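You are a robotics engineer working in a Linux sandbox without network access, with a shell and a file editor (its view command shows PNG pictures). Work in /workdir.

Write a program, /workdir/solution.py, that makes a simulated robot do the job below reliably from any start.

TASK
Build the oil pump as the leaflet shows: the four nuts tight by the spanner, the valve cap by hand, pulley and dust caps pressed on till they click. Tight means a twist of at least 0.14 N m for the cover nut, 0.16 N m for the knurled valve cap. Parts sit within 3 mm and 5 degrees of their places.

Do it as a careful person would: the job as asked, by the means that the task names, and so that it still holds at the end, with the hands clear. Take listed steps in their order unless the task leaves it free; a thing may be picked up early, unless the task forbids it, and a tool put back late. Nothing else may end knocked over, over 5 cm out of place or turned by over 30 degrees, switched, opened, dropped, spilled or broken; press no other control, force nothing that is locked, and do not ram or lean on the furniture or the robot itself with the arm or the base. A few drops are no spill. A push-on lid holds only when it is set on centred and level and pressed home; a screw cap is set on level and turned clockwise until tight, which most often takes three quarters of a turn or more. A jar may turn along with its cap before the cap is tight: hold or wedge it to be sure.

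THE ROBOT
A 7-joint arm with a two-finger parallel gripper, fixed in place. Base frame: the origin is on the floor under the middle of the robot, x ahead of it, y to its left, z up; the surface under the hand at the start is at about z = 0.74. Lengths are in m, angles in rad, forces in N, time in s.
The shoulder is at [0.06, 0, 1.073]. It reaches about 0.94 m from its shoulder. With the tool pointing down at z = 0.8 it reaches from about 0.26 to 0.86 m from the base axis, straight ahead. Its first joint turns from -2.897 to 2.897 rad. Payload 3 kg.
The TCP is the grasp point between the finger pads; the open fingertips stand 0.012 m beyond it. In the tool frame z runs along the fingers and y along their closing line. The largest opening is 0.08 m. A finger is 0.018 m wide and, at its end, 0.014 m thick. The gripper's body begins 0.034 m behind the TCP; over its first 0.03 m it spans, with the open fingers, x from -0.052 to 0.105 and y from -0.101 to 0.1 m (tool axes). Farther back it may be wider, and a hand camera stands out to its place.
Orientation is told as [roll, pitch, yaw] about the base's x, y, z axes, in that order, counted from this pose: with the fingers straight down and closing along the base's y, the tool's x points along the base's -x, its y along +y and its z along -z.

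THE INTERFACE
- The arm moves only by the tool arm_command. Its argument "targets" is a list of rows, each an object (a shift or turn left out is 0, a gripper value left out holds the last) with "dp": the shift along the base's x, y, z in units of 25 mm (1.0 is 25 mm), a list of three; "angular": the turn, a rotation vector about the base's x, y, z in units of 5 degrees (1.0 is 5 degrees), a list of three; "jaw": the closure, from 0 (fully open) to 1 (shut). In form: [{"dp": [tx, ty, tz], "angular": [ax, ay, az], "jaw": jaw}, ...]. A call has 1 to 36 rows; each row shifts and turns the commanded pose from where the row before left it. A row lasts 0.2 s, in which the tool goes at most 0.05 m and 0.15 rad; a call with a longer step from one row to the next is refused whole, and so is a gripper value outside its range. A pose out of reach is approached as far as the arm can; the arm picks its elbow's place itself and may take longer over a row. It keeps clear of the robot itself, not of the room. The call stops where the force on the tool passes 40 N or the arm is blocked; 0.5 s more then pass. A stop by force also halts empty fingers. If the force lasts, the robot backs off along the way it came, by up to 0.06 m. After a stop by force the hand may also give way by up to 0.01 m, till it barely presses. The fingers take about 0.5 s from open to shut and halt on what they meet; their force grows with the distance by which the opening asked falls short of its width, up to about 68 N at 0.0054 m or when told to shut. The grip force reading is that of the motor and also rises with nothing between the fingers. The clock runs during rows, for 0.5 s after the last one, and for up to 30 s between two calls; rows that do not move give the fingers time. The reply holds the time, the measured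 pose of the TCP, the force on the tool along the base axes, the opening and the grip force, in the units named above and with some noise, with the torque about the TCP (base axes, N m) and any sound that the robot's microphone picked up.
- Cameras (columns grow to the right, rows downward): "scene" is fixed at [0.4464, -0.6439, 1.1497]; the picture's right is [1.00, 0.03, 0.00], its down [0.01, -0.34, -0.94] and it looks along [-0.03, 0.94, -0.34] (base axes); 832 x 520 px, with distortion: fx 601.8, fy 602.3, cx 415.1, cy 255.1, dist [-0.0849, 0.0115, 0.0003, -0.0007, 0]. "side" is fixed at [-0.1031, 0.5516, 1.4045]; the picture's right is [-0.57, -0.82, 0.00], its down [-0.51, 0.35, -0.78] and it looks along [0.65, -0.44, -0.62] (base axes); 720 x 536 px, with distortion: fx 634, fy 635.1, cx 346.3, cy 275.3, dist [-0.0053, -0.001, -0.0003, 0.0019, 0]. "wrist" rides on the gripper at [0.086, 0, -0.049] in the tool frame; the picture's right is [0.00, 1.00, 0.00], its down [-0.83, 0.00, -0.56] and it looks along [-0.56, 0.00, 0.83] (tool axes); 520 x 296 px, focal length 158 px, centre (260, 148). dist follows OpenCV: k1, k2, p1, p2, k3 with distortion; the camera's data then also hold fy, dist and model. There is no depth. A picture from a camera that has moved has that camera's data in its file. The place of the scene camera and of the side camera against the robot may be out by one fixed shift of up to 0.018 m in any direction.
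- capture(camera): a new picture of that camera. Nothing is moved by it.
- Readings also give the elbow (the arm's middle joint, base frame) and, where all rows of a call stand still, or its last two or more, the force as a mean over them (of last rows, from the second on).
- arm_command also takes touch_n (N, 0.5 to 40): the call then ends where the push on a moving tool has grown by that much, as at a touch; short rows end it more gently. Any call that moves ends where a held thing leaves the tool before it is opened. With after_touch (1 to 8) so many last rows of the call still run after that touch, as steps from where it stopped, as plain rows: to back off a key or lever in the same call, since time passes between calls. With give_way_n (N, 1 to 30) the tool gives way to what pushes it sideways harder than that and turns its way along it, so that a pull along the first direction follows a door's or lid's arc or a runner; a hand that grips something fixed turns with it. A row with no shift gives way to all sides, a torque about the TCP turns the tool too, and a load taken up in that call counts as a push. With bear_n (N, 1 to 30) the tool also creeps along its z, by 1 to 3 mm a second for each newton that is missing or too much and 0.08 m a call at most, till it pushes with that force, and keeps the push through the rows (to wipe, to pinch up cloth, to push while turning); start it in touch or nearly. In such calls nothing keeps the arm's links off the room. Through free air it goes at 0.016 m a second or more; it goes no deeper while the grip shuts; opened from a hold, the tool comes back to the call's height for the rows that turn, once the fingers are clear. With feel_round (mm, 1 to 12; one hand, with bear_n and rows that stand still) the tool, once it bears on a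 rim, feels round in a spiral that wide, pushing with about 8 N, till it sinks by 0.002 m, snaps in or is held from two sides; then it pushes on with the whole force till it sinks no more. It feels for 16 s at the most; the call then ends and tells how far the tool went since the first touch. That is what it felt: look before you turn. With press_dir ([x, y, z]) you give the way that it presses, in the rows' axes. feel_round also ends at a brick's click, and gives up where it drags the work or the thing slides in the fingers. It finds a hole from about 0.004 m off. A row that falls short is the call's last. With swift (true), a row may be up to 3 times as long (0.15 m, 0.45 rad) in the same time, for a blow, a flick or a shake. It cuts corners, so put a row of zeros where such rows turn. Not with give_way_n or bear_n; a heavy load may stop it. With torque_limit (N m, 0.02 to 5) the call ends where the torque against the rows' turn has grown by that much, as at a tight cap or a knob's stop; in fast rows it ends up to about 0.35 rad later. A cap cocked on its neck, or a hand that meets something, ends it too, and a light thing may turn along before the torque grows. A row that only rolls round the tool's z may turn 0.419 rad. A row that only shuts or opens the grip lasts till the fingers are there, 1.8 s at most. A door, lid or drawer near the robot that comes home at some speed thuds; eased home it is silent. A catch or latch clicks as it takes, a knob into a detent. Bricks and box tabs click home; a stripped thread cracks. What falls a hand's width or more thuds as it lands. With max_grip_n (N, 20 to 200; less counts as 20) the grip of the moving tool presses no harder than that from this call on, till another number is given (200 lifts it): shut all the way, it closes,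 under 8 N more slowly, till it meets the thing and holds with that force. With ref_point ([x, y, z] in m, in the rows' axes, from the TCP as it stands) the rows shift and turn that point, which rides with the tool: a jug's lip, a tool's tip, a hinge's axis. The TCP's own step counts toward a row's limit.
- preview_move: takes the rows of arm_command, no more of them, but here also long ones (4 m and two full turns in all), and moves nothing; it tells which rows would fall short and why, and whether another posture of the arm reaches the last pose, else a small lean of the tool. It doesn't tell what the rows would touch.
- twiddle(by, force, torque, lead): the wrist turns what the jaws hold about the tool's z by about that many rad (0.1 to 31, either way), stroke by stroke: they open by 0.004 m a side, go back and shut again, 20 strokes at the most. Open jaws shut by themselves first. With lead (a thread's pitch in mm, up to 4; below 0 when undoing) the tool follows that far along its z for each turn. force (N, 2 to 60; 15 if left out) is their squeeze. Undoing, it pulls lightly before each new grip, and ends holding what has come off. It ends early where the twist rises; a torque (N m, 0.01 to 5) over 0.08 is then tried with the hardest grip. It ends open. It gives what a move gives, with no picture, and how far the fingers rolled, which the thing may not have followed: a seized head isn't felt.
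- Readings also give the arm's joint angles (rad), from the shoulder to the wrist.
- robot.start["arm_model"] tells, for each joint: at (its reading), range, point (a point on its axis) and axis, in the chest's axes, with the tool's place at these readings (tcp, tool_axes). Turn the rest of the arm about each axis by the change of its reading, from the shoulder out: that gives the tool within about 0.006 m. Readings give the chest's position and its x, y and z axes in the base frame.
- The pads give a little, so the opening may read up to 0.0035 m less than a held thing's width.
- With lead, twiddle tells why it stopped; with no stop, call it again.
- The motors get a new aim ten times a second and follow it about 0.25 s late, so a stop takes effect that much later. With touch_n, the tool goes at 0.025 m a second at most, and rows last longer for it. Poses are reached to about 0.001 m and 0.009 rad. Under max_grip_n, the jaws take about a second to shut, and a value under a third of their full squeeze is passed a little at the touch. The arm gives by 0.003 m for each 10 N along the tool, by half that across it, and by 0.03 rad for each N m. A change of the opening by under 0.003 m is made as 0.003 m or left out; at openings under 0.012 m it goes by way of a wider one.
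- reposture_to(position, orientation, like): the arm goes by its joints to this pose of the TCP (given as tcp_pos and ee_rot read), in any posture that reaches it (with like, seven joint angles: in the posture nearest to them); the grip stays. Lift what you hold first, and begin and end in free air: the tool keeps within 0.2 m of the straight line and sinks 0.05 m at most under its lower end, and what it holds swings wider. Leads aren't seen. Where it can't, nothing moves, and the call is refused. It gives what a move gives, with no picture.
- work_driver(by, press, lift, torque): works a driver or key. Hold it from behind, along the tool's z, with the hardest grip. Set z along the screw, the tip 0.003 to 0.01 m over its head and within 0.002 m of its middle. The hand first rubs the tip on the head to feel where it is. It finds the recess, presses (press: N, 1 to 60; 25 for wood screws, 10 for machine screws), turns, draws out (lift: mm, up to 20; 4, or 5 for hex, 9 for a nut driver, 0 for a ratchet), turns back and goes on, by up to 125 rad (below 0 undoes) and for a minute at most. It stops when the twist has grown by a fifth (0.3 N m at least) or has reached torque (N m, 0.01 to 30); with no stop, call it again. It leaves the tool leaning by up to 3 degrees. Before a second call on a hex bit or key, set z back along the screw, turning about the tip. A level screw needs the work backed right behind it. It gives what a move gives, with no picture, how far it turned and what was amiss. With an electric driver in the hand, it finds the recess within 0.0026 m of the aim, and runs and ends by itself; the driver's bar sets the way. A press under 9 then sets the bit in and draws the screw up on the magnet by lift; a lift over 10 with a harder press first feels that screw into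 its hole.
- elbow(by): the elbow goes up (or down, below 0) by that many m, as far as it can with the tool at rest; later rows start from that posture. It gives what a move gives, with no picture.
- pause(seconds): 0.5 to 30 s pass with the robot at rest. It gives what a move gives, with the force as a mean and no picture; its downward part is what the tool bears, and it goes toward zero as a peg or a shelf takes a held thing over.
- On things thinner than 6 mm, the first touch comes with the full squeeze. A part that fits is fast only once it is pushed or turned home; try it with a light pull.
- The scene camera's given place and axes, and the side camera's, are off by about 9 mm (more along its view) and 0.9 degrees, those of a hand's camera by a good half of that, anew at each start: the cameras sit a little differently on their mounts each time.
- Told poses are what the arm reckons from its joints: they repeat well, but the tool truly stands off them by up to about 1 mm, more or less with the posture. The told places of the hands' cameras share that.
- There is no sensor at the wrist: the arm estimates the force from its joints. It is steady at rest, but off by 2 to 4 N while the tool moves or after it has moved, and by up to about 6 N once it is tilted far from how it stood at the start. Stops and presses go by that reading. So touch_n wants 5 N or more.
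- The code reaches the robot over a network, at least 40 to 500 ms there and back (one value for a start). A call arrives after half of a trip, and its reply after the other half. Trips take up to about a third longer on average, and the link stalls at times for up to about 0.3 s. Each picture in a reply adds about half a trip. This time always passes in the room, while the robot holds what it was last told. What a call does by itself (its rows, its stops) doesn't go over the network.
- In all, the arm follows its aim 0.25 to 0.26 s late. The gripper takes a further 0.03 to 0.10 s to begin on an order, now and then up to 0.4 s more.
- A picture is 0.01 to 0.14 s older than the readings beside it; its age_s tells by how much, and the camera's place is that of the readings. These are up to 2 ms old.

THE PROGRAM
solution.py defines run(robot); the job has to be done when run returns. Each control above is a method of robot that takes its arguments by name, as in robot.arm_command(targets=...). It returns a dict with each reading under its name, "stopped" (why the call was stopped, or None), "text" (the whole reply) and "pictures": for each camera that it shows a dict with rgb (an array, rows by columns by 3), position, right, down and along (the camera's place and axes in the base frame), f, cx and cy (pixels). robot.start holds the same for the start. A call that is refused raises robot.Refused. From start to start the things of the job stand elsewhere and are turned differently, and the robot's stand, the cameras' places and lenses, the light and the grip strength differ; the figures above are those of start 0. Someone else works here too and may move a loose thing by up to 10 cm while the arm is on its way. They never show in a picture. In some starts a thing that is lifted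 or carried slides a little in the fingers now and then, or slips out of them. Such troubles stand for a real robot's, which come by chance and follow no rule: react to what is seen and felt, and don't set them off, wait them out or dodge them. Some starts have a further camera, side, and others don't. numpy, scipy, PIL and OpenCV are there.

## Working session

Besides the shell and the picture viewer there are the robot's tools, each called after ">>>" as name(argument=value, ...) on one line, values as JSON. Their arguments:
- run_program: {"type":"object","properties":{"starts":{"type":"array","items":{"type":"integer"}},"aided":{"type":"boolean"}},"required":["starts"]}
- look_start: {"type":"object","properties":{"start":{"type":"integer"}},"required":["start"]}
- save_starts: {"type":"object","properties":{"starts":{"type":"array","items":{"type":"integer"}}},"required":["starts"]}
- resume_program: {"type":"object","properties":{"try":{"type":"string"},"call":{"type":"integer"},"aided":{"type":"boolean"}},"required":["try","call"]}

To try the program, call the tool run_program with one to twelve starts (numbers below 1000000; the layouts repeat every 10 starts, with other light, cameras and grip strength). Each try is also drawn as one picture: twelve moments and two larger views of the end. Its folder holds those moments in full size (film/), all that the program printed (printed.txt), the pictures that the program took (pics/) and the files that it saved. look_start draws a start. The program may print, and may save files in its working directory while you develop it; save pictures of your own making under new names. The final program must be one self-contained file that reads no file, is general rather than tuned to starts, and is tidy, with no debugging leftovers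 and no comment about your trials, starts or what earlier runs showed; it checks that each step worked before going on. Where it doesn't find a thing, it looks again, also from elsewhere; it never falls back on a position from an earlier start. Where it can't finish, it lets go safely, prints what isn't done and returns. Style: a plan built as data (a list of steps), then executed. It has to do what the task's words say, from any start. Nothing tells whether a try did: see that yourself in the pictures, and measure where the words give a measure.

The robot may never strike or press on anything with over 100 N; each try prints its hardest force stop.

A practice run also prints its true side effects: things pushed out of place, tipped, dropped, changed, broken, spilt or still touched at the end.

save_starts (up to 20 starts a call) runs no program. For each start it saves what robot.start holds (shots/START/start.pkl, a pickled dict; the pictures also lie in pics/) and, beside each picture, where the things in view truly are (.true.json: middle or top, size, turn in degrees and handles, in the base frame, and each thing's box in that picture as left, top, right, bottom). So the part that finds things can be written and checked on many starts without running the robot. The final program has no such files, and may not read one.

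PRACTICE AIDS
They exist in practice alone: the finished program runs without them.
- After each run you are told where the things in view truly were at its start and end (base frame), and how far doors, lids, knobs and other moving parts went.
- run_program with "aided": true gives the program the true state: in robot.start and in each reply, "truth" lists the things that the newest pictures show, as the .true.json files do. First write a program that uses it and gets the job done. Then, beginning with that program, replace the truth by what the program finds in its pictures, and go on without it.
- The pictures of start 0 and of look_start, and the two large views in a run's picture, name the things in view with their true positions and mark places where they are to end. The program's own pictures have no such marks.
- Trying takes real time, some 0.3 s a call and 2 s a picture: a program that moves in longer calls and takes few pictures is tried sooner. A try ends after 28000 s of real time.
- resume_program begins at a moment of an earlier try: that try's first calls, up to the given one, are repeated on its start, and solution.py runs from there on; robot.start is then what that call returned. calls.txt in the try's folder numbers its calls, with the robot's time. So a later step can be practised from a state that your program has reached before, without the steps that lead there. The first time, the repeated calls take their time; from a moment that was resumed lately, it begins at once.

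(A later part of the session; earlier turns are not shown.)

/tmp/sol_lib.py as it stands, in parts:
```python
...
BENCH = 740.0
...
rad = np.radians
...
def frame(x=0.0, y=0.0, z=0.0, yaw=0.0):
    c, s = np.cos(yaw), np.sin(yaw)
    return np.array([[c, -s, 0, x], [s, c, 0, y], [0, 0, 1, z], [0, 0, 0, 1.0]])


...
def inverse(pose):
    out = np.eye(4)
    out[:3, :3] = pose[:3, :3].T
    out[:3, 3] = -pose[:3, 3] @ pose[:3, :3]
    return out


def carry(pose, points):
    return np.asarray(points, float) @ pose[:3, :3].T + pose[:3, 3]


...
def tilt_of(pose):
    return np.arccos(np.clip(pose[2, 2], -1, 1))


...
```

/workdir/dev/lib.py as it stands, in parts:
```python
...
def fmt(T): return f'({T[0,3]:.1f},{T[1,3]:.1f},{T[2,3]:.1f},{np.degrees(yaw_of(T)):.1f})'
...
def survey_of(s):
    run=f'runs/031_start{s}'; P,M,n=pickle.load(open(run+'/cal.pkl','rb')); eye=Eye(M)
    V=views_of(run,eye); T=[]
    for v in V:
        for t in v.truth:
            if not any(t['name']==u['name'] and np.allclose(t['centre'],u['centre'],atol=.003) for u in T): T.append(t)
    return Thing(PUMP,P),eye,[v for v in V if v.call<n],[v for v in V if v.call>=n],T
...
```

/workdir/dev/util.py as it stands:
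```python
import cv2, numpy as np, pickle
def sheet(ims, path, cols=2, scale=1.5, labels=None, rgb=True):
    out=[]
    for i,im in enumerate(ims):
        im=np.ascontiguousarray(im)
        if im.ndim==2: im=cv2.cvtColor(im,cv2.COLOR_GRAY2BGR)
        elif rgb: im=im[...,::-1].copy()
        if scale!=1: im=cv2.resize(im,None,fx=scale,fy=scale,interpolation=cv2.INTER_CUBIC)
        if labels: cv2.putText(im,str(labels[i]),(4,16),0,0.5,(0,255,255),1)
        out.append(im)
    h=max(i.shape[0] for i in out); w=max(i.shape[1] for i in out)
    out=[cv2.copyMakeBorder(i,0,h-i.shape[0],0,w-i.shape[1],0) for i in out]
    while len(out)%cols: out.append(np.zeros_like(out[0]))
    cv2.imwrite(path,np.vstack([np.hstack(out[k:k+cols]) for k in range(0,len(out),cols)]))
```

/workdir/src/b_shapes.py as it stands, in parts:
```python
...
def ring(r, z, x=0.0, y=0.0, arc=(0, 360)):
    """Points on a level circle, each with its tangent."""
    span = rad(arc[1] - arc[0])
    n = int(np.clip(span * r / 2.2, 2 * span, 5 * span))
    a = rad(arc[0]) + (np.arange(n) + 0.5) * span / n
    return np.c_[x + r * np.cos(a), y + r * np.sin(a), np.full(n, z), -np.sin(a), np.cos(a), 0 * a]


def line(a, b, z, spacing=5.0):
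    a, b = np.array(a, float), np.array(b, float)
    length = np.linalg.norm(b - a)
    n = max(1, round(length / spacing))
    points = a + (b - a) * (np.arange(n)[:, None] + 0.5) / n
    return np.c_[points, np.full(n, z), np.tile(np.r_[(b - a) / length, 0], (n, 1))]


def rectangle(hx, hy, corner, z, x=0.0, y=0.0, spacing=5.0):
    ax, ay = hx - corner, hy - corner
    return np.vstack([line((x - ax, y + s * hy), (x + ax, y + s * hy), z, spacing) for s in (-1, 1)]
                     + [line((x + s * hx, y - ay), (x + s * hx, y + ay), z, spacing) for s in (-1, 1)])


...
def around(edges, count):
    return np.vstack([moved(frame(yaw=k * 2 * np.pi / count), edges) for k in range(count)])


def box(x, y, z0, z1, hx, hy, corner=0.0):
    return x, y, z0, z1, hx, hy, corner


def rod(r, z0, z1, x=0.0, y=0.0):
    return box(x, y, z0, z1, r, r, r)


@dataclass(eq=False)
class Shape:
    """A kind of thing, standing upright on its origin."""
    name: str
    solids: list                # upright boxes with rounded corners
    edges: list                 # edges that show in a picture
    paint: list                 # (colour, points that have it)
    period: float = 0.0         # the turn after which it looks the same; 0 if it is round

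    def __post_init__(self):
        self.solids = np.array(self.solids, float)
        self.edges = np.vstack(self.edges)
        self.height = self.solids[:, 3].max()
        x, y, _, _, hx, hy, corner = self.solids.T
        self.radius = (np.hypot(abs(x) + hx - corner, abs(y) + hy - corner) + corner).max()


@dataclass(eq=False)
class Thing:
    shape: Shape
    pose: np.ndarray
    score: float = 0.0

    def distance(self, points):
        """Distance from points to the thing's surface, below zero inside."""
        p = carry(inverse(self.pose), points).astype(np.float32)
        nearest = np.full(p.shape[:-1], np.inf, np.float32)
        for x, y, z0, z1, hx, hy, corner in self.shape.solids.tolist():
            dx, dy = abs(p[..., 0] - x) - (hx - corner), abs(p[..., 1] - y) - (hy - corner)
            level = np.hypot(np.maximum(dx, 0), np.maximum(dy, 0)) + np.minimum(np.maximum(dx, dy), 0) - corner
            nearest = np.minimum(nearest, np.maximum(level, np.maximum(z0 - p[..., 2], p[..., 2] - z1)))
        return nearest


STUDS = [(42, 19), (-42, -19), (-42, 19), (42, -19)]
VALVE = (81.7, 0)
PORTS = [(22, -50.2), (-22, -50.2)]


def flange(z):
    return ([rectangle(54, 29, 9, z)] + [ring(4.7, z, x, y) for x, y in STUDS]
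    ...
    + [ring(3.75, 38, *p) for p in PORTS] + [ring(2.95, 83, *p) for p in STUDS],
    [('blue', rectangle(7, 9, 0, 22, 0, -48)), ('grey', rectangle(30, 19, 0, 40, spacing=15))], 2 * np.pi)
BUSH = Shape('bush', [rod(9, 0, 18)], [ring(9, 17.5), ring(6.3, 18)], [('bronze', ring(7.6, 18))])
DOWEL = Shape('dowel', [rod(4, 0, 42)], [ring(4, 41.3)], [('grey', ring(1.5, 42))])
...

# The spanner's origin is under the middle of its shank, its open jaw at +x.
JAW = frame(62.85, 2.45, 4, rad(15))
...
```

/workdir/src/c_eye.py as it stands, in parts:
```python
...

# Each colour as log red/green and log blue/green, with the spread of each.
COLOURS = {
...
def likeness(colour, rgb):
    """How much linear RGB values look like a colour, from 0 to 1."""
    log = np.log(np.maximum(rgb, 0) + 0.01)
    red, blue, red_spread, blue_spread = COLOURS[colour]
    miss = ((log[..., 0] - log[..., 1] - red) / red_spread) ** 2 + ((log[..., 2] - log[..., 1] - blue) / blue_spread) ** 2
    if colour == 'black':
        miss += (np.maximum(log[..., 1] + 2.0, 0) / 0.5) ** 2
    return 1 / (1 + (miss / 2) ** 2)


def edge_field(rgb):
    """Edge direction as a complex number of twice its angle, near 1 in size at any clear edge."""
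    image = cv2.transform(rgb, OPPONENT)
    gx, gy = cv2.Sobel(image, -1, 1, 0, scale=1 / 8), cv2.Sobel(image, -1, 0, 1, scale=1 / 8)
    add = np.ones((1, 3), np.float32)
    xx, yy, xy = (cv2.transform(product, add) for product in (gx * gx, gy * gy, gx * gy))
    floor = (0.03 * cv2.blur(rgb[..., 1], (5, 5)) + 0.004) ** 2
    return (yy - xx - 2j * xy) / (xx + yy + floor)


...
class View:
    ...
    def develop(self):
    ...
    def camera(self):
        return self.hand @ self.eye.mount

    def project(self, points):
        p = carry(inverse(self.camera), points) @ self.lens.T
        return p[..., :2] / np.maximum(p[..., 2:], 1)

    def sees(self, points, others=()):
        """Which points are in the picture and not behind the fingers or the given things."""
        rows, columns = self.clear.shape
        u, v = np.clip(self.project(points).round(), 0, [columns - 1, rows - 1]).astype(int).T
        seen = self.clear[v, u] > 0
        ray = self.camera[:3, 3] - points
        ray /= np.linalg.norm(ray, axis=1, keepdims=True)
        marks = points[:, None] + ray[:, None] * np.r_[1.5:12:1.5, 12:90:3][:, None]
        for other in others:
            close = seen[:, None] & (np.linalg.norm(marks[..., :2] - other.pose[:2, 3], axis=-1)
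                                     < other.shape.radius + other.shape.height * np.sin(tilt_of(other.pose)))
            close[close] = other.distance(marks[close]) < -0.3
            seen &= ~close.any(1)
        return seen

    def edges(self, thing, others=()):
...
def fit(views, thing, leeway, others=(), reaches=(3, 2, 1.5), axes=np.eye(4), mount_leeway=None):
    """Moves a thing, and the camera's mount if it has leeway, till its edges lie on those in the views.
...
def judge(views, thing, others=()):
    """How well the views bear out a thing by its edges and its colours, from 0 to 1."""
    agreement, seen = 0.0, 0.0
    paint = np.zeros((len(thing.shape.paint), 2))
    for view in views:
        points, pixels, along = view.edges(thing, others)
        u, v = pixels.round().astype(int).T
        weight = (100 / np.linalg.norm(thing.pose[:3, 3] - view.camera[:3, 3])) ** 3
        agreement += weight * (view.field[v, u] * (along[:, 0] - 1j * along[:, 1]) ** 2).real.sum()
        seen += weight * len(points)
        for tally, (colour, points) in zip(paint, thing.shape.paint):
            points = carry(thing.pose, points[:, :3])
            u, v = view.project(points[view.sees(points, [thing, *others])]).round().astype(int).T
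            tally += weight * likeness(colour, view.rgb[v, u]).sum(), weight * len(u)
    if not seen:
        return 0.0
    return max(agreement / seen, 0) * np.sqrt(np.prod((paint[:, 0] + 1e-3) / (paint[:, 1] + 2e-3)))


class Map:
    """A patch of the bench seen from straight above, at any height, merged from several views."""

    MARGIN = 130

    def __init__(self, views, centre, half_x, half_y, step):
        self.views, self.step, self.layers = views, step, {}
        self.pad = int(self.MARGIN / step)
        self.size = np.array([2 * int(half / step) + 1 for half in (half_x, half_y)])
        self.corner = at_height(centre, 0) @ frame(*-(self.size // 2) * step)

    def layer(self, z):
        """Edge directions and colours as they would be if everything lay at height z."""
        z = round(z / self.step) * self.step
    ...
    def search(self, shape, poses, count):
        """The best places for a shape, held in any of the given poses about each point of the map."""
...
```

View /workdir/v/a.png

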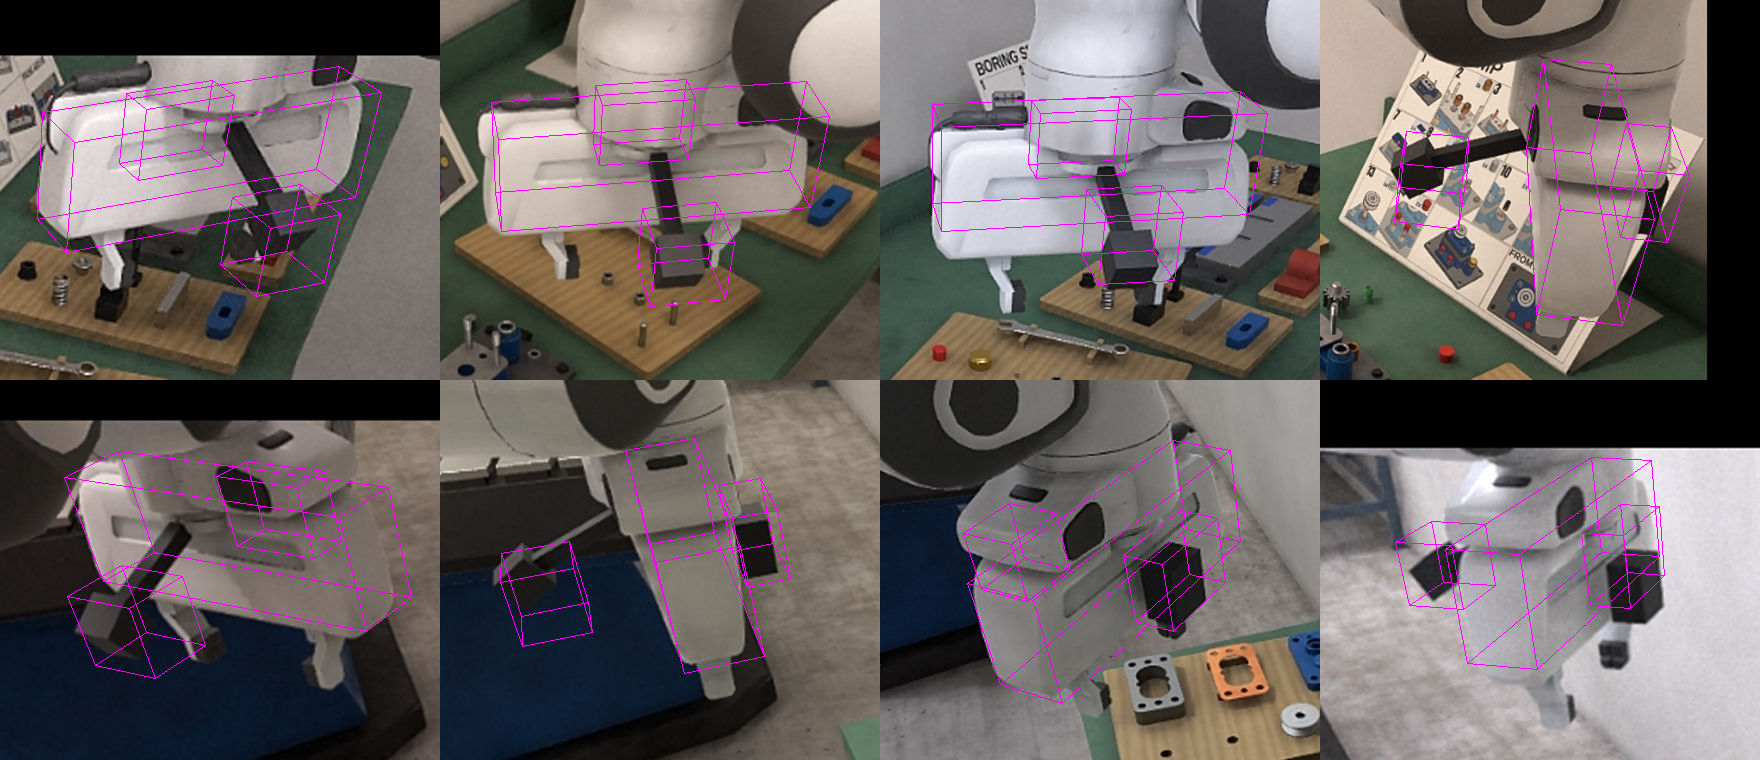

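```bash
cd /workdir
for r in 024 025; do awk '/^def run/{p=1} p' runs/${r}_start0/solution.py; done | cut -c1-220; tail -22 runs/025_start0/printed.txt | cut -c1-170; awk '/^def run/{p=1} p' runs/029_start0/solution.py | cut -c1-220
```

```text
def run(robot):
    A=Arm(robot)
    G=88; L=150.85-G
    H=frame(0,0,0,rad(-15))@frame(-L,-2.45,0)
    A.go(A.aim@frame(-10,0,0),step=5)
    C=P(42,19,86,282)
    S=lambda b=0,y=0,a=0: C@frame(-b,y,0,rad(a))@H
    TL=lambda x,y,a: C@frame(x,y,0,rad(a))@frame(-10.4,-6.75)@H
    def J():
        T=np.linalg.inv(C)@A.pose@np.linalg.inv(H); return T[:3,3].round(2).tolist(),float(np.degrees(yaw_of(T)).round(1)),A.force.round(1).tolist(),A.reply['torque'][2],bool(A.reply['stopped']),thing(A,'nut',C[:3,3])[2]
    A.go(TL(-12,8.2,-18),step=5); A.settle(TL(-12,8.2,-18)); print(J())
    for T in (TL(-2,8.2,-18),TL(-2,5.3,-18),TL(-2,5.3,-12),TL(-2,5.3,-6),TL(-2,5.3,0),TL(1,5.5,0),S(5,-0.3),S(1,0)):
        A.go(T,step=1.5,turn=0.03,rest=2); print(J())
        if np.linalg.norm(A.force)>15: return
def run(robot):
    A=Arm(robot)
    G=88; L=150.85-G
    H=frame(0,0,0,rad(-15))@frame(-L,-2.45,0)
    S=lambda d: P(42,19,86,d)@frame(-1,0)@H
    c=P(42,19,0)[:3,3]
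    for d in range(278,170,-4):
        A.go(S(d),turn=0.03,rest=3)
        T=np.linalg.inv(P(42,19,86,d))@A.pose@np.linalg.inv(H)
        F=P(0,0,0,d)[:3,:3].T@A.force
        print(d,T[:2,3].round(1),np.degrees(yaw_of(T)).round(1),F.round(1),A.reply['torque'][2],'Tnut %.2f'%(A.reply['torque'][2]+np.cross((A.pose[:3,3]-c)/1000,A.force)[2]),A.width,thing(A,'nut',c)[2]+210,[ (k,v) for k,
        if A.reply['stopped']: print(A.reply['text']); break
258 [-1.2 -0. ] -0.0 [-3.2 -2.3 -1.6] 0.14 Tnut 0.33 13.100000000000001 260 []
254 [-1.3 -0.2] 0.0 [-3.1 -2.3 -1.5] 0.11 Tnut 0.30 13.100000000000001 256 []
250 [-1.4 -0. ] 0.4 [-1.9 -2.7 -0. ] 0.19 Tnut 0.38 13.100000000000001 253 []
246 [-1.3 -0.1] 0.3 [-1.5 -2.4 -0. ] 0.12 Tnut 0.29 13.100000000000001 250 []
242 [-1.  -0.4] 0.4 [-2.7 -4.1  0.6] 0.1 Tnut 0.39 13.100000000000001 246 []
238 [-1.1 -0.4] 0.5 [-2.5 -3.6 -0.7] 0.2 Tnut 0.46 13.100000000000001 243 []
234 [-0.9 -0.3] 0.6 [-3.7 -5.2 -2. ] 0.17 Tnut 0.54 13.100000000000001 239 []
230 [-1.2 -0.8] 0.8 [-2.6 -5.2 -2.4] 0.22 Tnut 0.58 13.100000000000001 236 []
226 [-1.1 -1. ] 0.6 [-0.6 -6.4 -1. ] 0.17 Tnut 0.58 12.9 231 []
222 [-1.2 -1.2] 0.7 [-2.2 -6.3  0.4] 0.2 Tnut 0.62 12.9 228 []
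218 [-1.2 -1.3] 1.0 [-1.4 -8.  -1.7] 0.29 Tnut 0.80 12.9 224 []
214 [-1.4 -1.2] 0.8 [-1.4 -9.9 -2.7] 0.4 Tnut 1.04 12.9 220 []
210 [-0.9 -1.5] 1.0 [-0.4 -9.2 -1.7] 0.38 Tnut 0.96 12.9 216 []
206 [-1.3 -1.6] 1.3 [-1.1 -9.  -2.6] 0.32 Tnut 0.90 13.100000000000001 213 []
202 [-1.5 -1.7] 1.0 [-0.9 -9.1 -0.5] 0.37 Tnut 0.96 13.100000000000001 208 []
198 [-1.4 -1.6] 1.3 [-2.  -9.5 -1.6] 0.58 Tnut 1.20 13.100000000000001 205 []
194 [-1.4 -1.7] 1.3 [  0.2 -12.   -2.9] 0.75 Tnut 1.51 13.100000000000001 201 []
190 [-1.4 -1.9] 1.2 [ -2.3 -11.9  -1.7] 0.62 Tnut 1.39 13.100000000000001 197 []
186 [-1.4 -2. ] 1.2 [ -2.  -11.5  -0.8] 0.61 Tnut 1.36 13.100000000000001 193 []
182 [-1.4 -2.1] 1.2 [ -0.4 -12.5  -1.5] 0.54 Tnut 1.33 13.100000000000001 189 []
178 [-1.5 -2.4] 1.6 [ -1.2 -13.3  -1.3] 0.74 Tnut 1.59 13.100000000000001 186 []
174 [-1.5 -2.4] 1.6 [  0.2 -14.7  -3.6] 0.61 Tnut 1.54 13.100000000000001 182 []
def run(robot):
    A=Arm(robot)
    V=P(-15,0,0)[:3,3]
    pick(A,582,-1.8,740+17,0,36,grip=30)
    A.travel(P(-15,0,105+17+6,90)); A.settle(P(-15,0,105+17+4,90)); A.snap('above')
    A.go(A.at(740+96.5),step=2,touch_n=6); A.show('lower',PUMP); print(thing(A,'seal',V))
    A.go(width=30,rest=3); A.go(A.shifted(z=8)); print(thing(A,'seal',V))
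    A.go(width=14.5,rest=3); A.go(A.at(740+92),step=1,touch_n=6); A.show('touch',PUMP)
    press(A,'seal',V,(8,16,25))
    A.go(A.shifted(z=30))
    pick(A,491,321.7,754+14.5,45,58,grip=200)
    A.travel(P(-15,0,105+14.5+6,90)); A.settle(P(-15,0,105+14.5+4,90)); A.snap('above')
    A.go(A.at(740+100),step=1,touch_n=6); A.show('lower',PUMP); print(thing(A,'pulley',V))
    press(A,'pulley',V)
    A.go(width=58,rest=3); A.go(A.shifted(z=30)); print(thing(A,'pulley',V))
    V=P(22,-50.2,0)[:3,3]
    T=tilted(frame(646,10,740+16,rad(10)),22)
    U=T.copy(); U[2,3]+=40
    A.travel(U,width=32); A.go(T,step=10); A.settle(T); A.go(width=0,max_grip_n=30); A.show('gripped'); A.go(U); A.snap('held')
    T=tilted(P(22,-50.2,38+16+4,90),22)
    A.travel(T); A.settle(T); A.snap('above'); A.snap('side','side'); A.snap('scene','scene')
    A.go(A.at(740+36),step=1,touch_n=6); A.show('lower',PUMP); print(thing(A,'dust',V))
    press(A,'dust',V,(5,10,15,20))
    A.snap('side','side'); A.snap('scene','scene')
    A.go(width=30,rest=3); A.go(A.shifted(z=60)); print(thing(A,'dust',V))
```

```bash
cd /workdir; grep -A8 "^def press\|^def tilted" runs/029_start0/solution.py | cut -c1-200; cut -c1-190 runs/029_start0/printed.txt; grep -h "felt" runs/00[6-9]_start0/printed.txt | head -4 | cut -c1-420
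```

```text
def tilted(T,t):
    U=T.copy(); U[:3,:3]=T[:3,:3]@Rot.from_euler('y',-t,degrees=True).as_matrix(); return U
def press(A,name,V,fs=(5,10,15,20,25,30)):
    for f in fs:
        A.go(rest=8,bear_n=f,press_dir=[0,0,-1]); A.show(f'bear {f} {thing(A,name,V)}',PUMP)
def run(robot):
    A=Arm(robot)
    V=P(-15,0,0)[:3,3]
    pick(A,582,-1.8,740+17,0,36,grip=30)
    A.travel(P(-15,0,105+17+6,90)); A.settle(P(-15,0,105+17+4,90)); A.snap('above')
    A.go(A.at(740+96.5),step=2,touch_n=6); A.show('lower',PUMP); print(thing(A,'seal',V))
  reposture: t=793 p=582.3 -1.2 900.6 rpy=-0.2 -0.1 0.1 F=-0.9 -0.4 0.1 T=0.20 -0.25 -0.20 w=36.3 g=0   0.01 0.19 -0.01 2.32 -0.00 0.63 -0.00
gripped: t=798 p=581.8 -1.7 757.1 rpy=-0.1 -0.1 0.0 F=0.1 -0.2 0.6 T=0.15 -0.08 0.06 w=20.9 g=26   
lower: t=808 p=-15.3 0.1 95.0 rpy=-0.1 -0.1 90.1 F=-0.1 0.9 2.1 T=0.04 -0.11 0.15 w=20.9 g=26   
('shaft seal', [-15.0, 0.3, 83.0], 4, 0, [78, 88])
('shaft seal', [-16.0, 0.3, 83.0], 4, 0, [78, 88])
touch: t=815 p=-14.9 0.1 99.8 rpy=-0.1 -0.1 90.1 F=-1.8 0.7 2.1 T=0.05 -0.24 0.08 w=15.0 g=0 stopped in row 6: touch  
bear 8 ('shaft seal', [-16.0, 0.3, 83.0], 4, 0, [78, 88]): t=817 p=-14.9 0.1 99.8 rpy=-0.1 -0.1 90.2 F=-3.4 -0.0 7.3 T=0.06 -0.24 0.09 w=15.0 g=0   
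bear 16 ('shaft seal', [-16.0, 0.3, 83.0], 4, 0, [78, 88]): t=820 p=-14.9 0.2 99.7 rpy=-0.1 -0.2 90.1 F=-6.2 -1.1 15.8 T=0.05 -0.17 0.09 w=15.0 g=0   
bear 25 ('shaft seal', [-16.0, 0.3, 83.0], 4, 0, [78, 88]): t=822 p=-14.9 0.2 99.7 rpy=0.0 -0.2 90.1 F=-9.1 -2.2 24.3 T=0.03 -0.14 0.09 w=15.0 g=0   
gripped: t=834 p=491.9 322.6 766.2 rpy=0.0 -0.1 44.9 F=0.8 1.7 5.3 T=-0.20 -0.35 0.08 w=42.6 g=68   
lower: t=847 p=-15.4 0.3 115.6 rpy=0.3 -0.2 90.2 F=1.2 1.5 1.9 T=-0.10 -0.04 0.04 w=42.6 g=68 stopped in row 10: touch  
('drive pulley', [-14.9, -0.7, 112.0], -51, 0, [103, 120])
bear 5 ('drive pulley', [-15.9, -0.7, 111.0], -51, 0, [103, 119]): t=849 p=-15.5 0.7 115.2 rpy=0.3 -0.3 90.2 F=1.9 1.1 4.3 T=-0.10 -0.06 0.06 w=42.6 g=68   
bear 10 ('drive pulley', [-15.9, -0.7, 99.0], -51, 0, [91, 107]): t=852 p=-15.5 0.6 103.4 rpy=0.2 -0.3 90.2 F=2.0 0.2 3.3 T=-0.10 0.15 0.00 w=42.6 g=68   
bear 15 ('drive pulley', [-16.0, 0.3, 99.0], -51, 0, [91, 107]): t=854 p=-15.4 1.0 103.3 rpy=0.3 -0.3 90.2 F=-0.8 0.0 13.8 T=-0.07 0.17 -0.01 w=42.6 g=68   
bear 20 ('drive pulley', [-16.0, 0.3, 98.0], -51, 0, [90, 106]): t=856 p=-15.7 1.1 102.2 rpy=0.1 -0.2 90.2 F=-2.9 0.2 19.0 T=-0.15 0.25 -0.07 w=42.6 g=68  {'heard': 'snap'} 
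bear 25 ('drive pulley', [-16.0, 0.3, 98.0], -51, 0, [90, 106]): t=859 p=-15.7 1.1 102.2 rpy=0.1 -0.3 90.2 F=-4.6 0.2 24.0 T=-0.15 0.23 -0.08 w=42.6 g=68   
bear 30 ('drive pulley', [-16.0, 0.3, 98.0], -51, 0, [90, 106]): t=861 p=-15.7 1.2 102.1 rpy=0.2 -0.4 90.3 F=-6.3 -0.6 29.1 T=-0.11 0.22 -0.05 w=42.6 g=68   
('drive pulley', [-16.0, 0.3, 98.0], -51, 0, [90, 106])
!!! HARD STOP 875.5 [0.6471, 0.0104, 0.7547] stopped in row 3: the force on the tool passed its limit at 40 N (the readings are from after the stop); the commanded pose is now the measured o
gripped: t=877 p=647.0 10.3 754.6 rpy=-0.1 -21.8 10.2 F=-1.3 0.8 0.6 T=0.01 -0.23 0.05 w=17.0 g=26   
lower: t=886 p=21.8 -49.6 52.0 rpy=-0.1 -22.0 89.9 F=-1.6 -0.4 0.5 T=0.18 -0.28 -0.07 w=17.0 g=27 stopped in row 8: touch  
('dust cap', [22.1, -50.6, 44.0], 108, 3, [37, 52])
bear 5 ('dust cap', [22.1, -50.6, 40.0], 108, 3, [32, 48]): t=888 p=22.1 -49.6 47.5 rpy=-0.1 -22.1 89.9 F=-0.4 0.6 1.4 T=0.07 -0.20 0.08 w=17.0 g=27   
bear 10 ('dust cap', [22.1, -49.6, 36.0], 108, 3, [28, 44]): t=891 p=22.1 -49.4 44.0 rpy=-0.1 -22.0 89.9 F=1.6 0.1 6.7 T=0.02 -0.23 0.04 w=17.0 g=26  {'heard': 'snap'} 
bear 15 ('dust cap', [22.1, -49.6, 36.0], 108, 3, [28, 44]): t=893 p=22.1 -49.4 43.9 rpy=-0.1 -22.1 89.9 F=1.9 -0.8 14.7 T=0.01 -0.25 0.03 w=17.0 g=27   
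bear 20 ('dust cap', [22.1, -49.6, 36.0], 108, 3, [28, 44]): t=896 p=22.1 -49.4 43.7 rpy=-0.2 -22.1 90.0 F=1.9 -1.2 19.8 T=-0.01 -0.20 0.05 w=17.0 g=26   
('dust cap', [22.1, -49.6, 36.0], 107, 0, [29, 44])
felt: t=29.6 p=[-13.3  -0.5  51.9] rpy=[-0.1  0.1 90.1] F=[-2.4  0.1  6.7] T=[0.14, -0.21, 0.23] w=16.8 g=40.0 stop=stopped in row 3: it sank and bears again, or is held from t {'the tool went since the first touch': [-0.0012, -0.0015, -0.0106]}
felt: t=65.3 p=[16.4 -0.9 51.7] rpy=[ 0.   0.  89.6] F=[-1.5 -0.8  5.9] T=[0.03, 0.03, 0.25] w=16.8 g=40.3 stop=stopped in row 3: it sank and bears again, or is held from t {'the tool went since the first touch': [-0.0007, -0.002, -0.0099], 'stops so far': '1, the hardest at 40 N'}
felt: t=107.5 p=[-41.1  -0.8  69.7] rpy=[-0.5  0.3 90. ] F=[-1.  -0.9  7.2] T=[-0.03, -0.03, 0.04] w=6.4 g=68.0 stop=stopped in row 3: it sank and bears again, or is held from t {'the tool went since the first touch': [-0.0012, -0.0013, -0.0119], 'stops so far': '1, the hardest at 40 N'}
felt: t=203.3 p=[-16.1   1.6  98.7] rpy=[-0.2  0.4 89.1] F=[-1.   0.   7.2] T=[-0.08, -0.18, 0.11] w=10.6 g=67.4 stop= {'the tool went since the first touch': [0.0007, 0.0011, -0.0001]}
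```

```bash
cd /workdir; python3 - <<'E'
import re
p='src/b_shapes.py'; s=open(p).read()
a=s.index('@dataclass(eq=False)\nclass Shape')
s=s[:a]+'''@dataclass(eq=False)
class Shape:
    """A kind of thing, standing upright on its origin."""
    name: str
    solids: list                # upright boxes with rounded corners
    edges: list                 # edges that show in a picture
    paint: list                 # (colour, points that have it)
    period: float = 0.0         # the turn after which it looks the same; 0 if it is round
    usual: float = 0.85         # how well its edges and colours match in a plain view
    perch: float = 0.0          # its height over a board where it has a hole or rests there

    def __post_init__(self):
        self.solids = np.array(self.solids, float)
        self.edges = np.vstack(self.edges)
        self.height = self.solids[:, 3].max()
        x, y, _, _, hx, hy, corner = self.solids.T
        self.radius = (np.hypot(abs(x) + hx - corner, abs(y) + hy - corner) + corner).max()
        self.rims = np.vstack([(ring(r, z, x, y) if r == hx else rectangle(hx, hy, 0, z, x, y))[:, :3]
                               for x, y, z0, z1, hx, hy, r in self.solids for z in (z0, z1)])


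@dataclass(eq=False)
class Thing:
    shape: Shape
    pose: np.ndarray
    score: float = 0.0

    @property
    def middle(self):
        return carry(self.pose, [0, 0, self.shape.height / 2])

    def gap(self, points):
        """How far points are from the thing, below zero inside. Heights are surer, so they count threefold."""
        p = carry(inverse(self.pose), points).astype(np.float32)
        nearest = np.full(p.shape[:-1], np.inf, np.float32)
        for x, y, z0, z1, hx, hy, corner in self.shape.solids.tolist():
            dx, dy = abs(p[..., 0] - x) - (hx - corner), abs(p[..., 1] - y) - (hy - corner)
            level = np.hypot(np.maximum(dx, 0), np.maximum(dy, 0)) + np.minimum(np.maximum(dx, dy), 0) - corner
            nearest = np.minimum(nearest, np.maximum(level, 3 * np.maximum(z0 - p[..., 2], p[..., 2] - z1)))
        return nearest


def gaps(points, things, most=10.0):
    """The gap from each point to the bench or the nearest of the things, up to a limit."""
    nearest = np.minimum(3 * (points[..., 2] - BENCH), most)
    for thing in things:
        corners = carry(thing.pose, thing.shape.rims)
        close = ((points > corners.min(0) - most) & (points < corners.max(0) + most)).all(-1)
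        nearest[close] = np.minimum(nearest[close], thing.gap(points[close]))
    return nearest


STUDS = [(42, 19), (-42, -19), (-42, 19), (42, -19)]
VALVE = (81.7, 0)
PORTS = [(22, -50.2), (-22, -50.2)]


def flange(z):
    return ([rectangle(54, 29, 9, z)] + [ring(4.7, z, x, y) for x, y in STUDS]
            + [ring(4.4, z, x) for x in (-42, 42)])


def pocket(z):
    return [ring(18.1, z, 15, arc=(-120, 120)), ring(18.1, z, -15, arc=(60, 300))]


def gear(name, top, end):
    tooth = [line((13, s * 2), (17.4, s * 0.9), 32.7, 2.2) for s in (-1, 1)]
    tooth += [ring(12, 32.7, arc=(0, 30)), ring(17.6, 32.7, arc=(-15, 15))]
    return Shape(name, [rod(6, 0, top), rod(17, 13, 32.5)], [around(np.vstack(tooth), 12), ring(end, top - 1)],
                 [('grey', ring(9.5, 33)), ('grey', ring(2, top))], rad(30), 0.5, -10)


def board(name, hx, hy):
    return Shape(name, [box(0, 0, 0, 14, hx, hy, 4)], [rectangle(hx, hy, 8, 14, spacing=12)],
                 [('wood', rectangle(hx - 7, hy - 7, 0, 14, spacing=40))], np.pi)


PUMP = Shape(
    'pump',
    [box(14, -10, 0, 10, 100, 62, 6), box(0, 0, 10, 40, 54, 29, 8), box(0, -45, 10, 22, 37.8, 17),
     box(62, 0, 10, 32, 12, 10), rod(14, 10, 44, *VALVE), rod(9.5, 44, 53, *VALVE)]
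    + [rod(4, 40, 83, *p) for p in STUDS] + [rod(9.5, 22, 29, *p) for p in PORTS] + [rod(6, 29, 38, *p) for p in PORTS]
    + [rod(7.5, 10, 16, x, y) for x in (-74, 102) for y in (-60, 40)],
    [rectangle(100, 62, 8, 10, 14, -10, 8), rectangle(54, 29.1, 9, 40), ring(6.65, 53, *VALVE), ring(9.4, 53, *VALVE),
     line((-37, -61.8), (37, -61.8), 22)] + [line((x, -61), (x, -33), 22) for x in (-37.8, 37.8)]
    + [ring(9.1, 40, x) for x in (-15, 15)] + [ring(4.05, 40, x) for x in (-42, 42)]
    + [ring(3.75, 38, *p) for p in PORTS] + [ring(2.95, 83, *p) for p in STUDS],
    [('blue', rectangle(7, 9, 0, 22, 0, -48)), ('grey', rectangle(30, 19, 0, 40, spacing=15))], 2 * np.pi, 0.75)
WIDE_BOARD = board('wide board', 118, 162)
NARROW_BOARD = board('narrow board', 100, 162)
LEAFLET = Shape('leaflet', [box(0, 40, 0, 300, 600, 40)], [line((-200, 0), (200, 0), 0, 12)],
                [('paper', line((-200, 6), (200, 6), 0, 40))], 2 * np.pi)
BUSH = Shape('bush', [rod(9, 0, 18)], [ring(9, 16.9), ring(6.5, 17.3)], [('bronze', ring(7.7, 18))])
DOWEL = Shape('dowel', [rod(4, 0, 42)], [ring(3.9, 41)], [('grey', ring(1.5, 42))], usual=0.73, perch=-10)
CHAMBER = Shape('chamber', [box(0, 0, 0, 20, 54, 29, 8)], flange(20) + pocket(20),
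                [('grey', rectangle(30, 24, 22, 20))], np.pi)
LONG_GEAR = gear('long gear', 78, 5)
SHORT_GEAR = gear('short gear', 46, 6)
GASKET = Shape('gasket', [box(0, 0, 0, 2, 54, 29, 8)], flange(1.7) + pocket(1.7),
               [('copper', rectangle(30, 24, 22, 2))], np.pi, perch=12)
COVER = Shape('cover', [box(0, 0, 0, 12, 54, 29, 8), rod(14, 12, 21, -15), rod(11.7, 12, 17.5, 15)],
              flange(12) + [ring(14, 21, -15), ring(11.3, 21, -15), ring(11.7, 16, 15)],
              [('blue', rectangle(30, 24, 22, 12))], 2 * np.pi)
NUT = Shape('nut', [rod(7.2, 0, 11)], [around(line((6.5, -3), (6.5, 3), 10.6, 2), 6), ring(4, 11)],
            [('grey', ring(5.4, 11))], rad(60), 0.8)
PISTON = Shape('piston', [rod(6, 0, 16)], [ring(5.9, 14.7)], [('grey', ring(3, 16))])
SPRING = Shape('spring', [rod(6, 0, 23)], [ring(5.8, 22), ring(3.5, 22.7)], [('green', ring(4.7, 23))], usual=0.72)
VALVE_CAP = Shape('valve cap', [rod(13.4, 0, 17)], [ring(12.6, 16.6)], [('brass', ring(8, 17))], usual=0.68)
SEAL = Shape('seal', [rod(11, 0, 10)], [ring(11, 9.2), ring(6.4, 9.5)], [('black', ring(8.7, 10))], usual=0.7)
PULLEY = Shape('pulley', [rod(22, 0, 16)], [ring(22, 15.6), ring(5.1, 16)], [('grey', ring(14, 16))])
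DUST_CAP = Shape('dust cap', [rod(9, 0, 14.5)], [ring(9, 13.8)], [('red', ring(5, 14.5))], usual=0.9)

'''+s[s.index("# The spanner's origin"):].replace("2 * np.pi)\n","2 * np.pi, perch=10)\n")
open(p,'w').write(s)
p='src/c_eye.py'; s=open(p).read()
a=s.index("# Each colour"); b=s.index("def edge_field")
s=s[:a]+'''# Each colour as the logs of red/green, blue/green and green, and the spread of each.
COLOURS = {
    'grey': ((0.0, 0.0, 0.0), (0.2, 0.22, 9)),
    'paper': ((0.0, 0.0, 1.0), (0.25, 0.25, 0.6)),
    'black': ((0.0, -0.05, -3.0), (0.4, 0.4, 0.7)),
    'wood': ((0.55, -0.8, 0.0), (0.2, 0.3, 9)),
    'blue': ((-1.7, 1.2, 0.0), (1.0, 0.5, 9)),
    'copper': ((1.2, -1.1, 0.0), (0.35, 0.5, 9)),
    'bronze': ((0.78, -1.15, 0.0), (0.35, 0.5, 9)),
    'brass': ((0.45, -1.7, 0.0), (0.25, 0.55, 9)),
    'red': ((2.7, -0.25, 0.0), (0.9, 0.5, 9)),
    'green': ((-1.4, -0.95, 0.0), (0.5, 0.35, 9)),
}
OPPONENT = np.array([[0.2, 0.2, 0.2], [1, -1, 0], [0, -1, 1]], np.float32)


def likeness(colour, rgb):
    """How much linear RGB values look like a colour, from 0 to 1."""
    mean, spread = np.array(COLOURS[colour], np.float32)
    logs = np.log(np.maximum(rgb, 0) + 0.01) @ np.array([[1, 0, 0], [-1, -1, 1], [0, 1, 0]], np.float32)
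    return 1 / (1 + ((((logs - mean) / spread) ** 2).sum(-1) / 2) ** 2)


'''+s[b:]
s=s.replace('''        marks = points[:, None] + ray[:, None] * np.r_[1.5:12:1.5, 12:90:3][:, None]
        for other in others:
            close = seen[:, None] & (np.linalg.norm(marks[..., :2] - other.pose[:2, 3], axis=-1)
                                     < other.shape.radius + other.shape.height * np.sin(tilt_of(other.pose)))
            close[close] = other.distance(marks[close]) < -0.3
            seen &= ~close.any(1)
        return seen
''','''        return seen & in_line(self.camera[:3, 3], points, others)
''').replace('''        seen = self.clear[v, u] > 0
        ray = self.camera[:3, 3] - points
        ray /= np.linalg.norm(ray, axis=1, keepdims=True)
        return seen & in_line''','''        return (self.clear[v, u] > 0) & in_line''')
s=s.replace('''@dataclass(eq=False)
class Eye:''','''def in_line(eye, points, things):
    """Which points have none of the things between them and the eye."""
    ray = eye - points
    ray /= np.linalg.norm(ray, axis=1, keepdims=True)
    marks = points[:, None] + ray[:, None] * np.r_[2.5:12:1.5, 12:90:3][:, None]
    return (gaps(marks, things, 0.0) > -0.4).all(1)


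@dataclass(eq=False)
class Eye:''')
s=s.replace('''from 0 to 1."""
    agreement''','''about 1 if it is there."""
    agreement''')
s=s.replace("    return max(agreement / seen, 0) * np.sqrt(np.prod((paint[:, 0] + 1e-3) / (paint[:, 1] + 2e-3)))","    colours = np.prod((paint[:, 0] + 1e-3) / (paint[:, 1] + 2e-3))\n    return max(agreement / seen, 0) * np.sqrt(colours) / thing.shape.usual")
s=s.replace("    MARGIN = 130\n\n","").replace("step):\n        self.views","step, margin=130):\n        self.views").replace("self.MARGIN","margin")
open(p,'w').write(s)
p='src/b_shapes.py'; s=open(p).read()
s=s.replace('''        corners = carry(thing.pose, thing.shape.rims)
        close = ((points > corners.min(0) - most) & (points < corners.max(0) + most)).all(-1)
        nearest[close] = np.minimum(nearest[close], thing.gap(points[close]))
''','''        rims = carry(thing.pose, thing.shape.rims)
        near, far = rims.min(0) - most, rims.max(0) + most
        if (near < high).all() and (far > low).all():
            close = ((points > near) & (points < far)).all(-1)
            nearest[close] = np.minimum(nearest[close], thing.gap(points[close]))
''').replace('''most)
    for thing in things:''','''most)
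    low, high = points.reshape(-1, 3).min(0, initial=np.inf), points.reshape(-1, 3).max(0, initial=-np.inf)
    for thing in things:''')
open(p,'w').write(s)
E
cat > dev/t13.py <<'E'
from lib import *
for s in range(10,20):
    pump,eye,C,V,T=survey_of(s); t0=time.time()
    gp=[]
    for v in C[-7:]:
        P=carry(pump.pose,PUMP.paint[1][1][:,:3]); u,w=v.project(P[v.sees(P,[pump])]).round().astype(int).T; gp.append(v.raw[w,u])
    gp=np.vstack(gp); gp=gp[gp.max(1)<3.5]; eye.white=np.median(gp/gp[:,1:2],0)*np.median(gp[:,1])/.6
    for v in V: v.develop()
    m=Map(V,pump.pose@frame(15,0),410,260,3.0,220); txt=''
    for sh,st in ((WIDE_BOARD,[frame(z=BENCH,yaw=rad(a)) for a in range(-20,21)]),(NARROW_BOARD,[frame(z=BENCH,yaw=rad(a)) for a in range(-20,21)]),(LEAFLET,[frame(z=BENCH,yaw=rad(a)) for a in range(-20,21)])):
        for t in m.search(sh,st,2 if sh is not LEAFLET else 1):
            s0=t.score; fit(V,t,(5,5,.1,0,0,.05)); txt+=f' {sh.name[:4]} {s0:.2f} {t.score:.2f} {fmt(inverse(pump.pose)@t.pose)}'
    print(s,f'{time.time()-t0:.0f}s',txt)
    if s in(10,17):
        im=np.clip(Map(V,pump.pose@frame(15,0),480,280,1.0,0).layer(754)['rgb']**(1/2.2)*128,0,255).astype(np.uint8)[::-1]; cv2.imwrite(f'/tmp/m{s}.png',im[...,::-1])
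cv2.imwrite('v/a.png',np.hstack([cv2.imread(f'/tmp/m{s}.png') for s in(10,17)]))
E
python3 dev/t13.py
```

```text
10 1s  wide 0.88 0.73 (-250.1,-33.9,-0.2,-5.6) wide 0.64 0.65 (325.5,2.0,0.2,5.2) narr 0.94 1.02 (307.7,0.4,0.2,5.3) narr 0.59 0.47 (305.1,28.8,0.2,5.3) leaf 0.88 0.80 (74.3,227.1,0.2,7.7)
11 1s  wide 0.87 0.63 (-241.3,-16.9,-0.2,-3.2) wide 0.56 0.57 (314.5,-50.1,0.3,3.6) narr 0.90 0.93 (296.7,-51.2,0.4,3.6) narr 0.55 0.41 (295.0,-23.4,0.3,3.6) leaf 0.95 0.80 (-24.8,234.1,0.3,-2.9)
12 1s  wide 0.94 0.80 (-220.1,-32.3,0.1,0.5) wide 0.61 0.58 (312.5,-46.7,-0.1,2.3) narr 0.94 1.00 (294.6,-51.0,-0.2,2.3) narr 0.61 0.44 (293.5,-22.9,-0.1,2.3) leaf 0.85 0.79 (97.9,244.9,0.3,1.3)
13 1s  wide 0.90 0.71 (-244.9,24.0,-0.2,-1.0) wide 0.55 0.60 (294.7,-2.5,-0.0,-2.4) narr 0.93 1.02 (276.8,-1.8,0.1,-2.4) narr 0.54 0.58 (273.7,-76.4,0.1,-2.4) leaf 0.96 0.68 (25.2,237.1,0.1,-5.3)
14 1s  wide 0.90 0.78 (-253.2,-52.1,-0.1,-3.4) wide 0.55 0.61 (302.1,-8.1,-0.1,-8.4) narr 0.93 1.01 (284.5,-5.5,-0.0,-8.2) narr 0.54 0.47 (288.8,24.2,-0.0,-8.2) leaf 0.97 0.78 (-74.2,195.4,0.3,-0.9)
15 1s  wide 0.86 0.69 (-245.1,-50.2,-0.0,-3.3) wide 0.56 0.57 (303.1,10.3,-0.3,7.8) narr 0.92 0.98 (285.4,7.9,-0.2,7.9) narr 0.58 0.46 (281.4,36.9,-0.2,7.9) leaf 0.88 0.63 (33.3,241.8,0.1,1.5)
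16 1s  wide 0.92 0.78 (-238.1,-41.8,0.1,6.2) wide 0.52 0.60 (289.1,-0.2,-0.2,-8.2) narr 0.94 1.04 (271.2,2.5,-0.2,-8.1) narr 0.59 0.54 (275.4,31.8,-0.2,-8.1) leaf 0.93 0.81 (105.8,224.8,0.2,6.3)
17 1s  wide 0.94 0.81 (-230.8,10.8,0.3,2.1) wide 0.66 0.58 (318.5,1.4,-0.3,12.8) narr 0.94 1.00 (300.7,-2.5,-0.4,12.8) narr 0.58 0.46 (293.8,27.8,-0.3,12.8) leaf 0.78 0.80 (-7.9,233.0,0.1,-0.8)
18 1s  wide 0.90 0.67 (-257.6,-8.5,-0.1,1.5) wide 0.56 0.53 (285.3,22.1,-0.0,-1.3) narr 0.94 0.97 (267.4,22.5,0.0,-1.3) narr 0.57 0.51 (268.0,51.9,0.1,-1.3) leaf 0.90 0.79 (-4.2,224.9,0.1,3.0)
19 1s  wide 0.93 0.72 (-240.9,-17.1,-0.2,0.3) wide 0.53 0.57 (298.2,-7.4,-0.1,-1.2) narr 0.93 1.01 (280.2,-7.0,-0.1,-1.2) narr 0.65 0.52 (280.8,27.1,-0.0,-1.1) leaf 0.96 0.80 (93.0,201.2,0.2,0.9)
```

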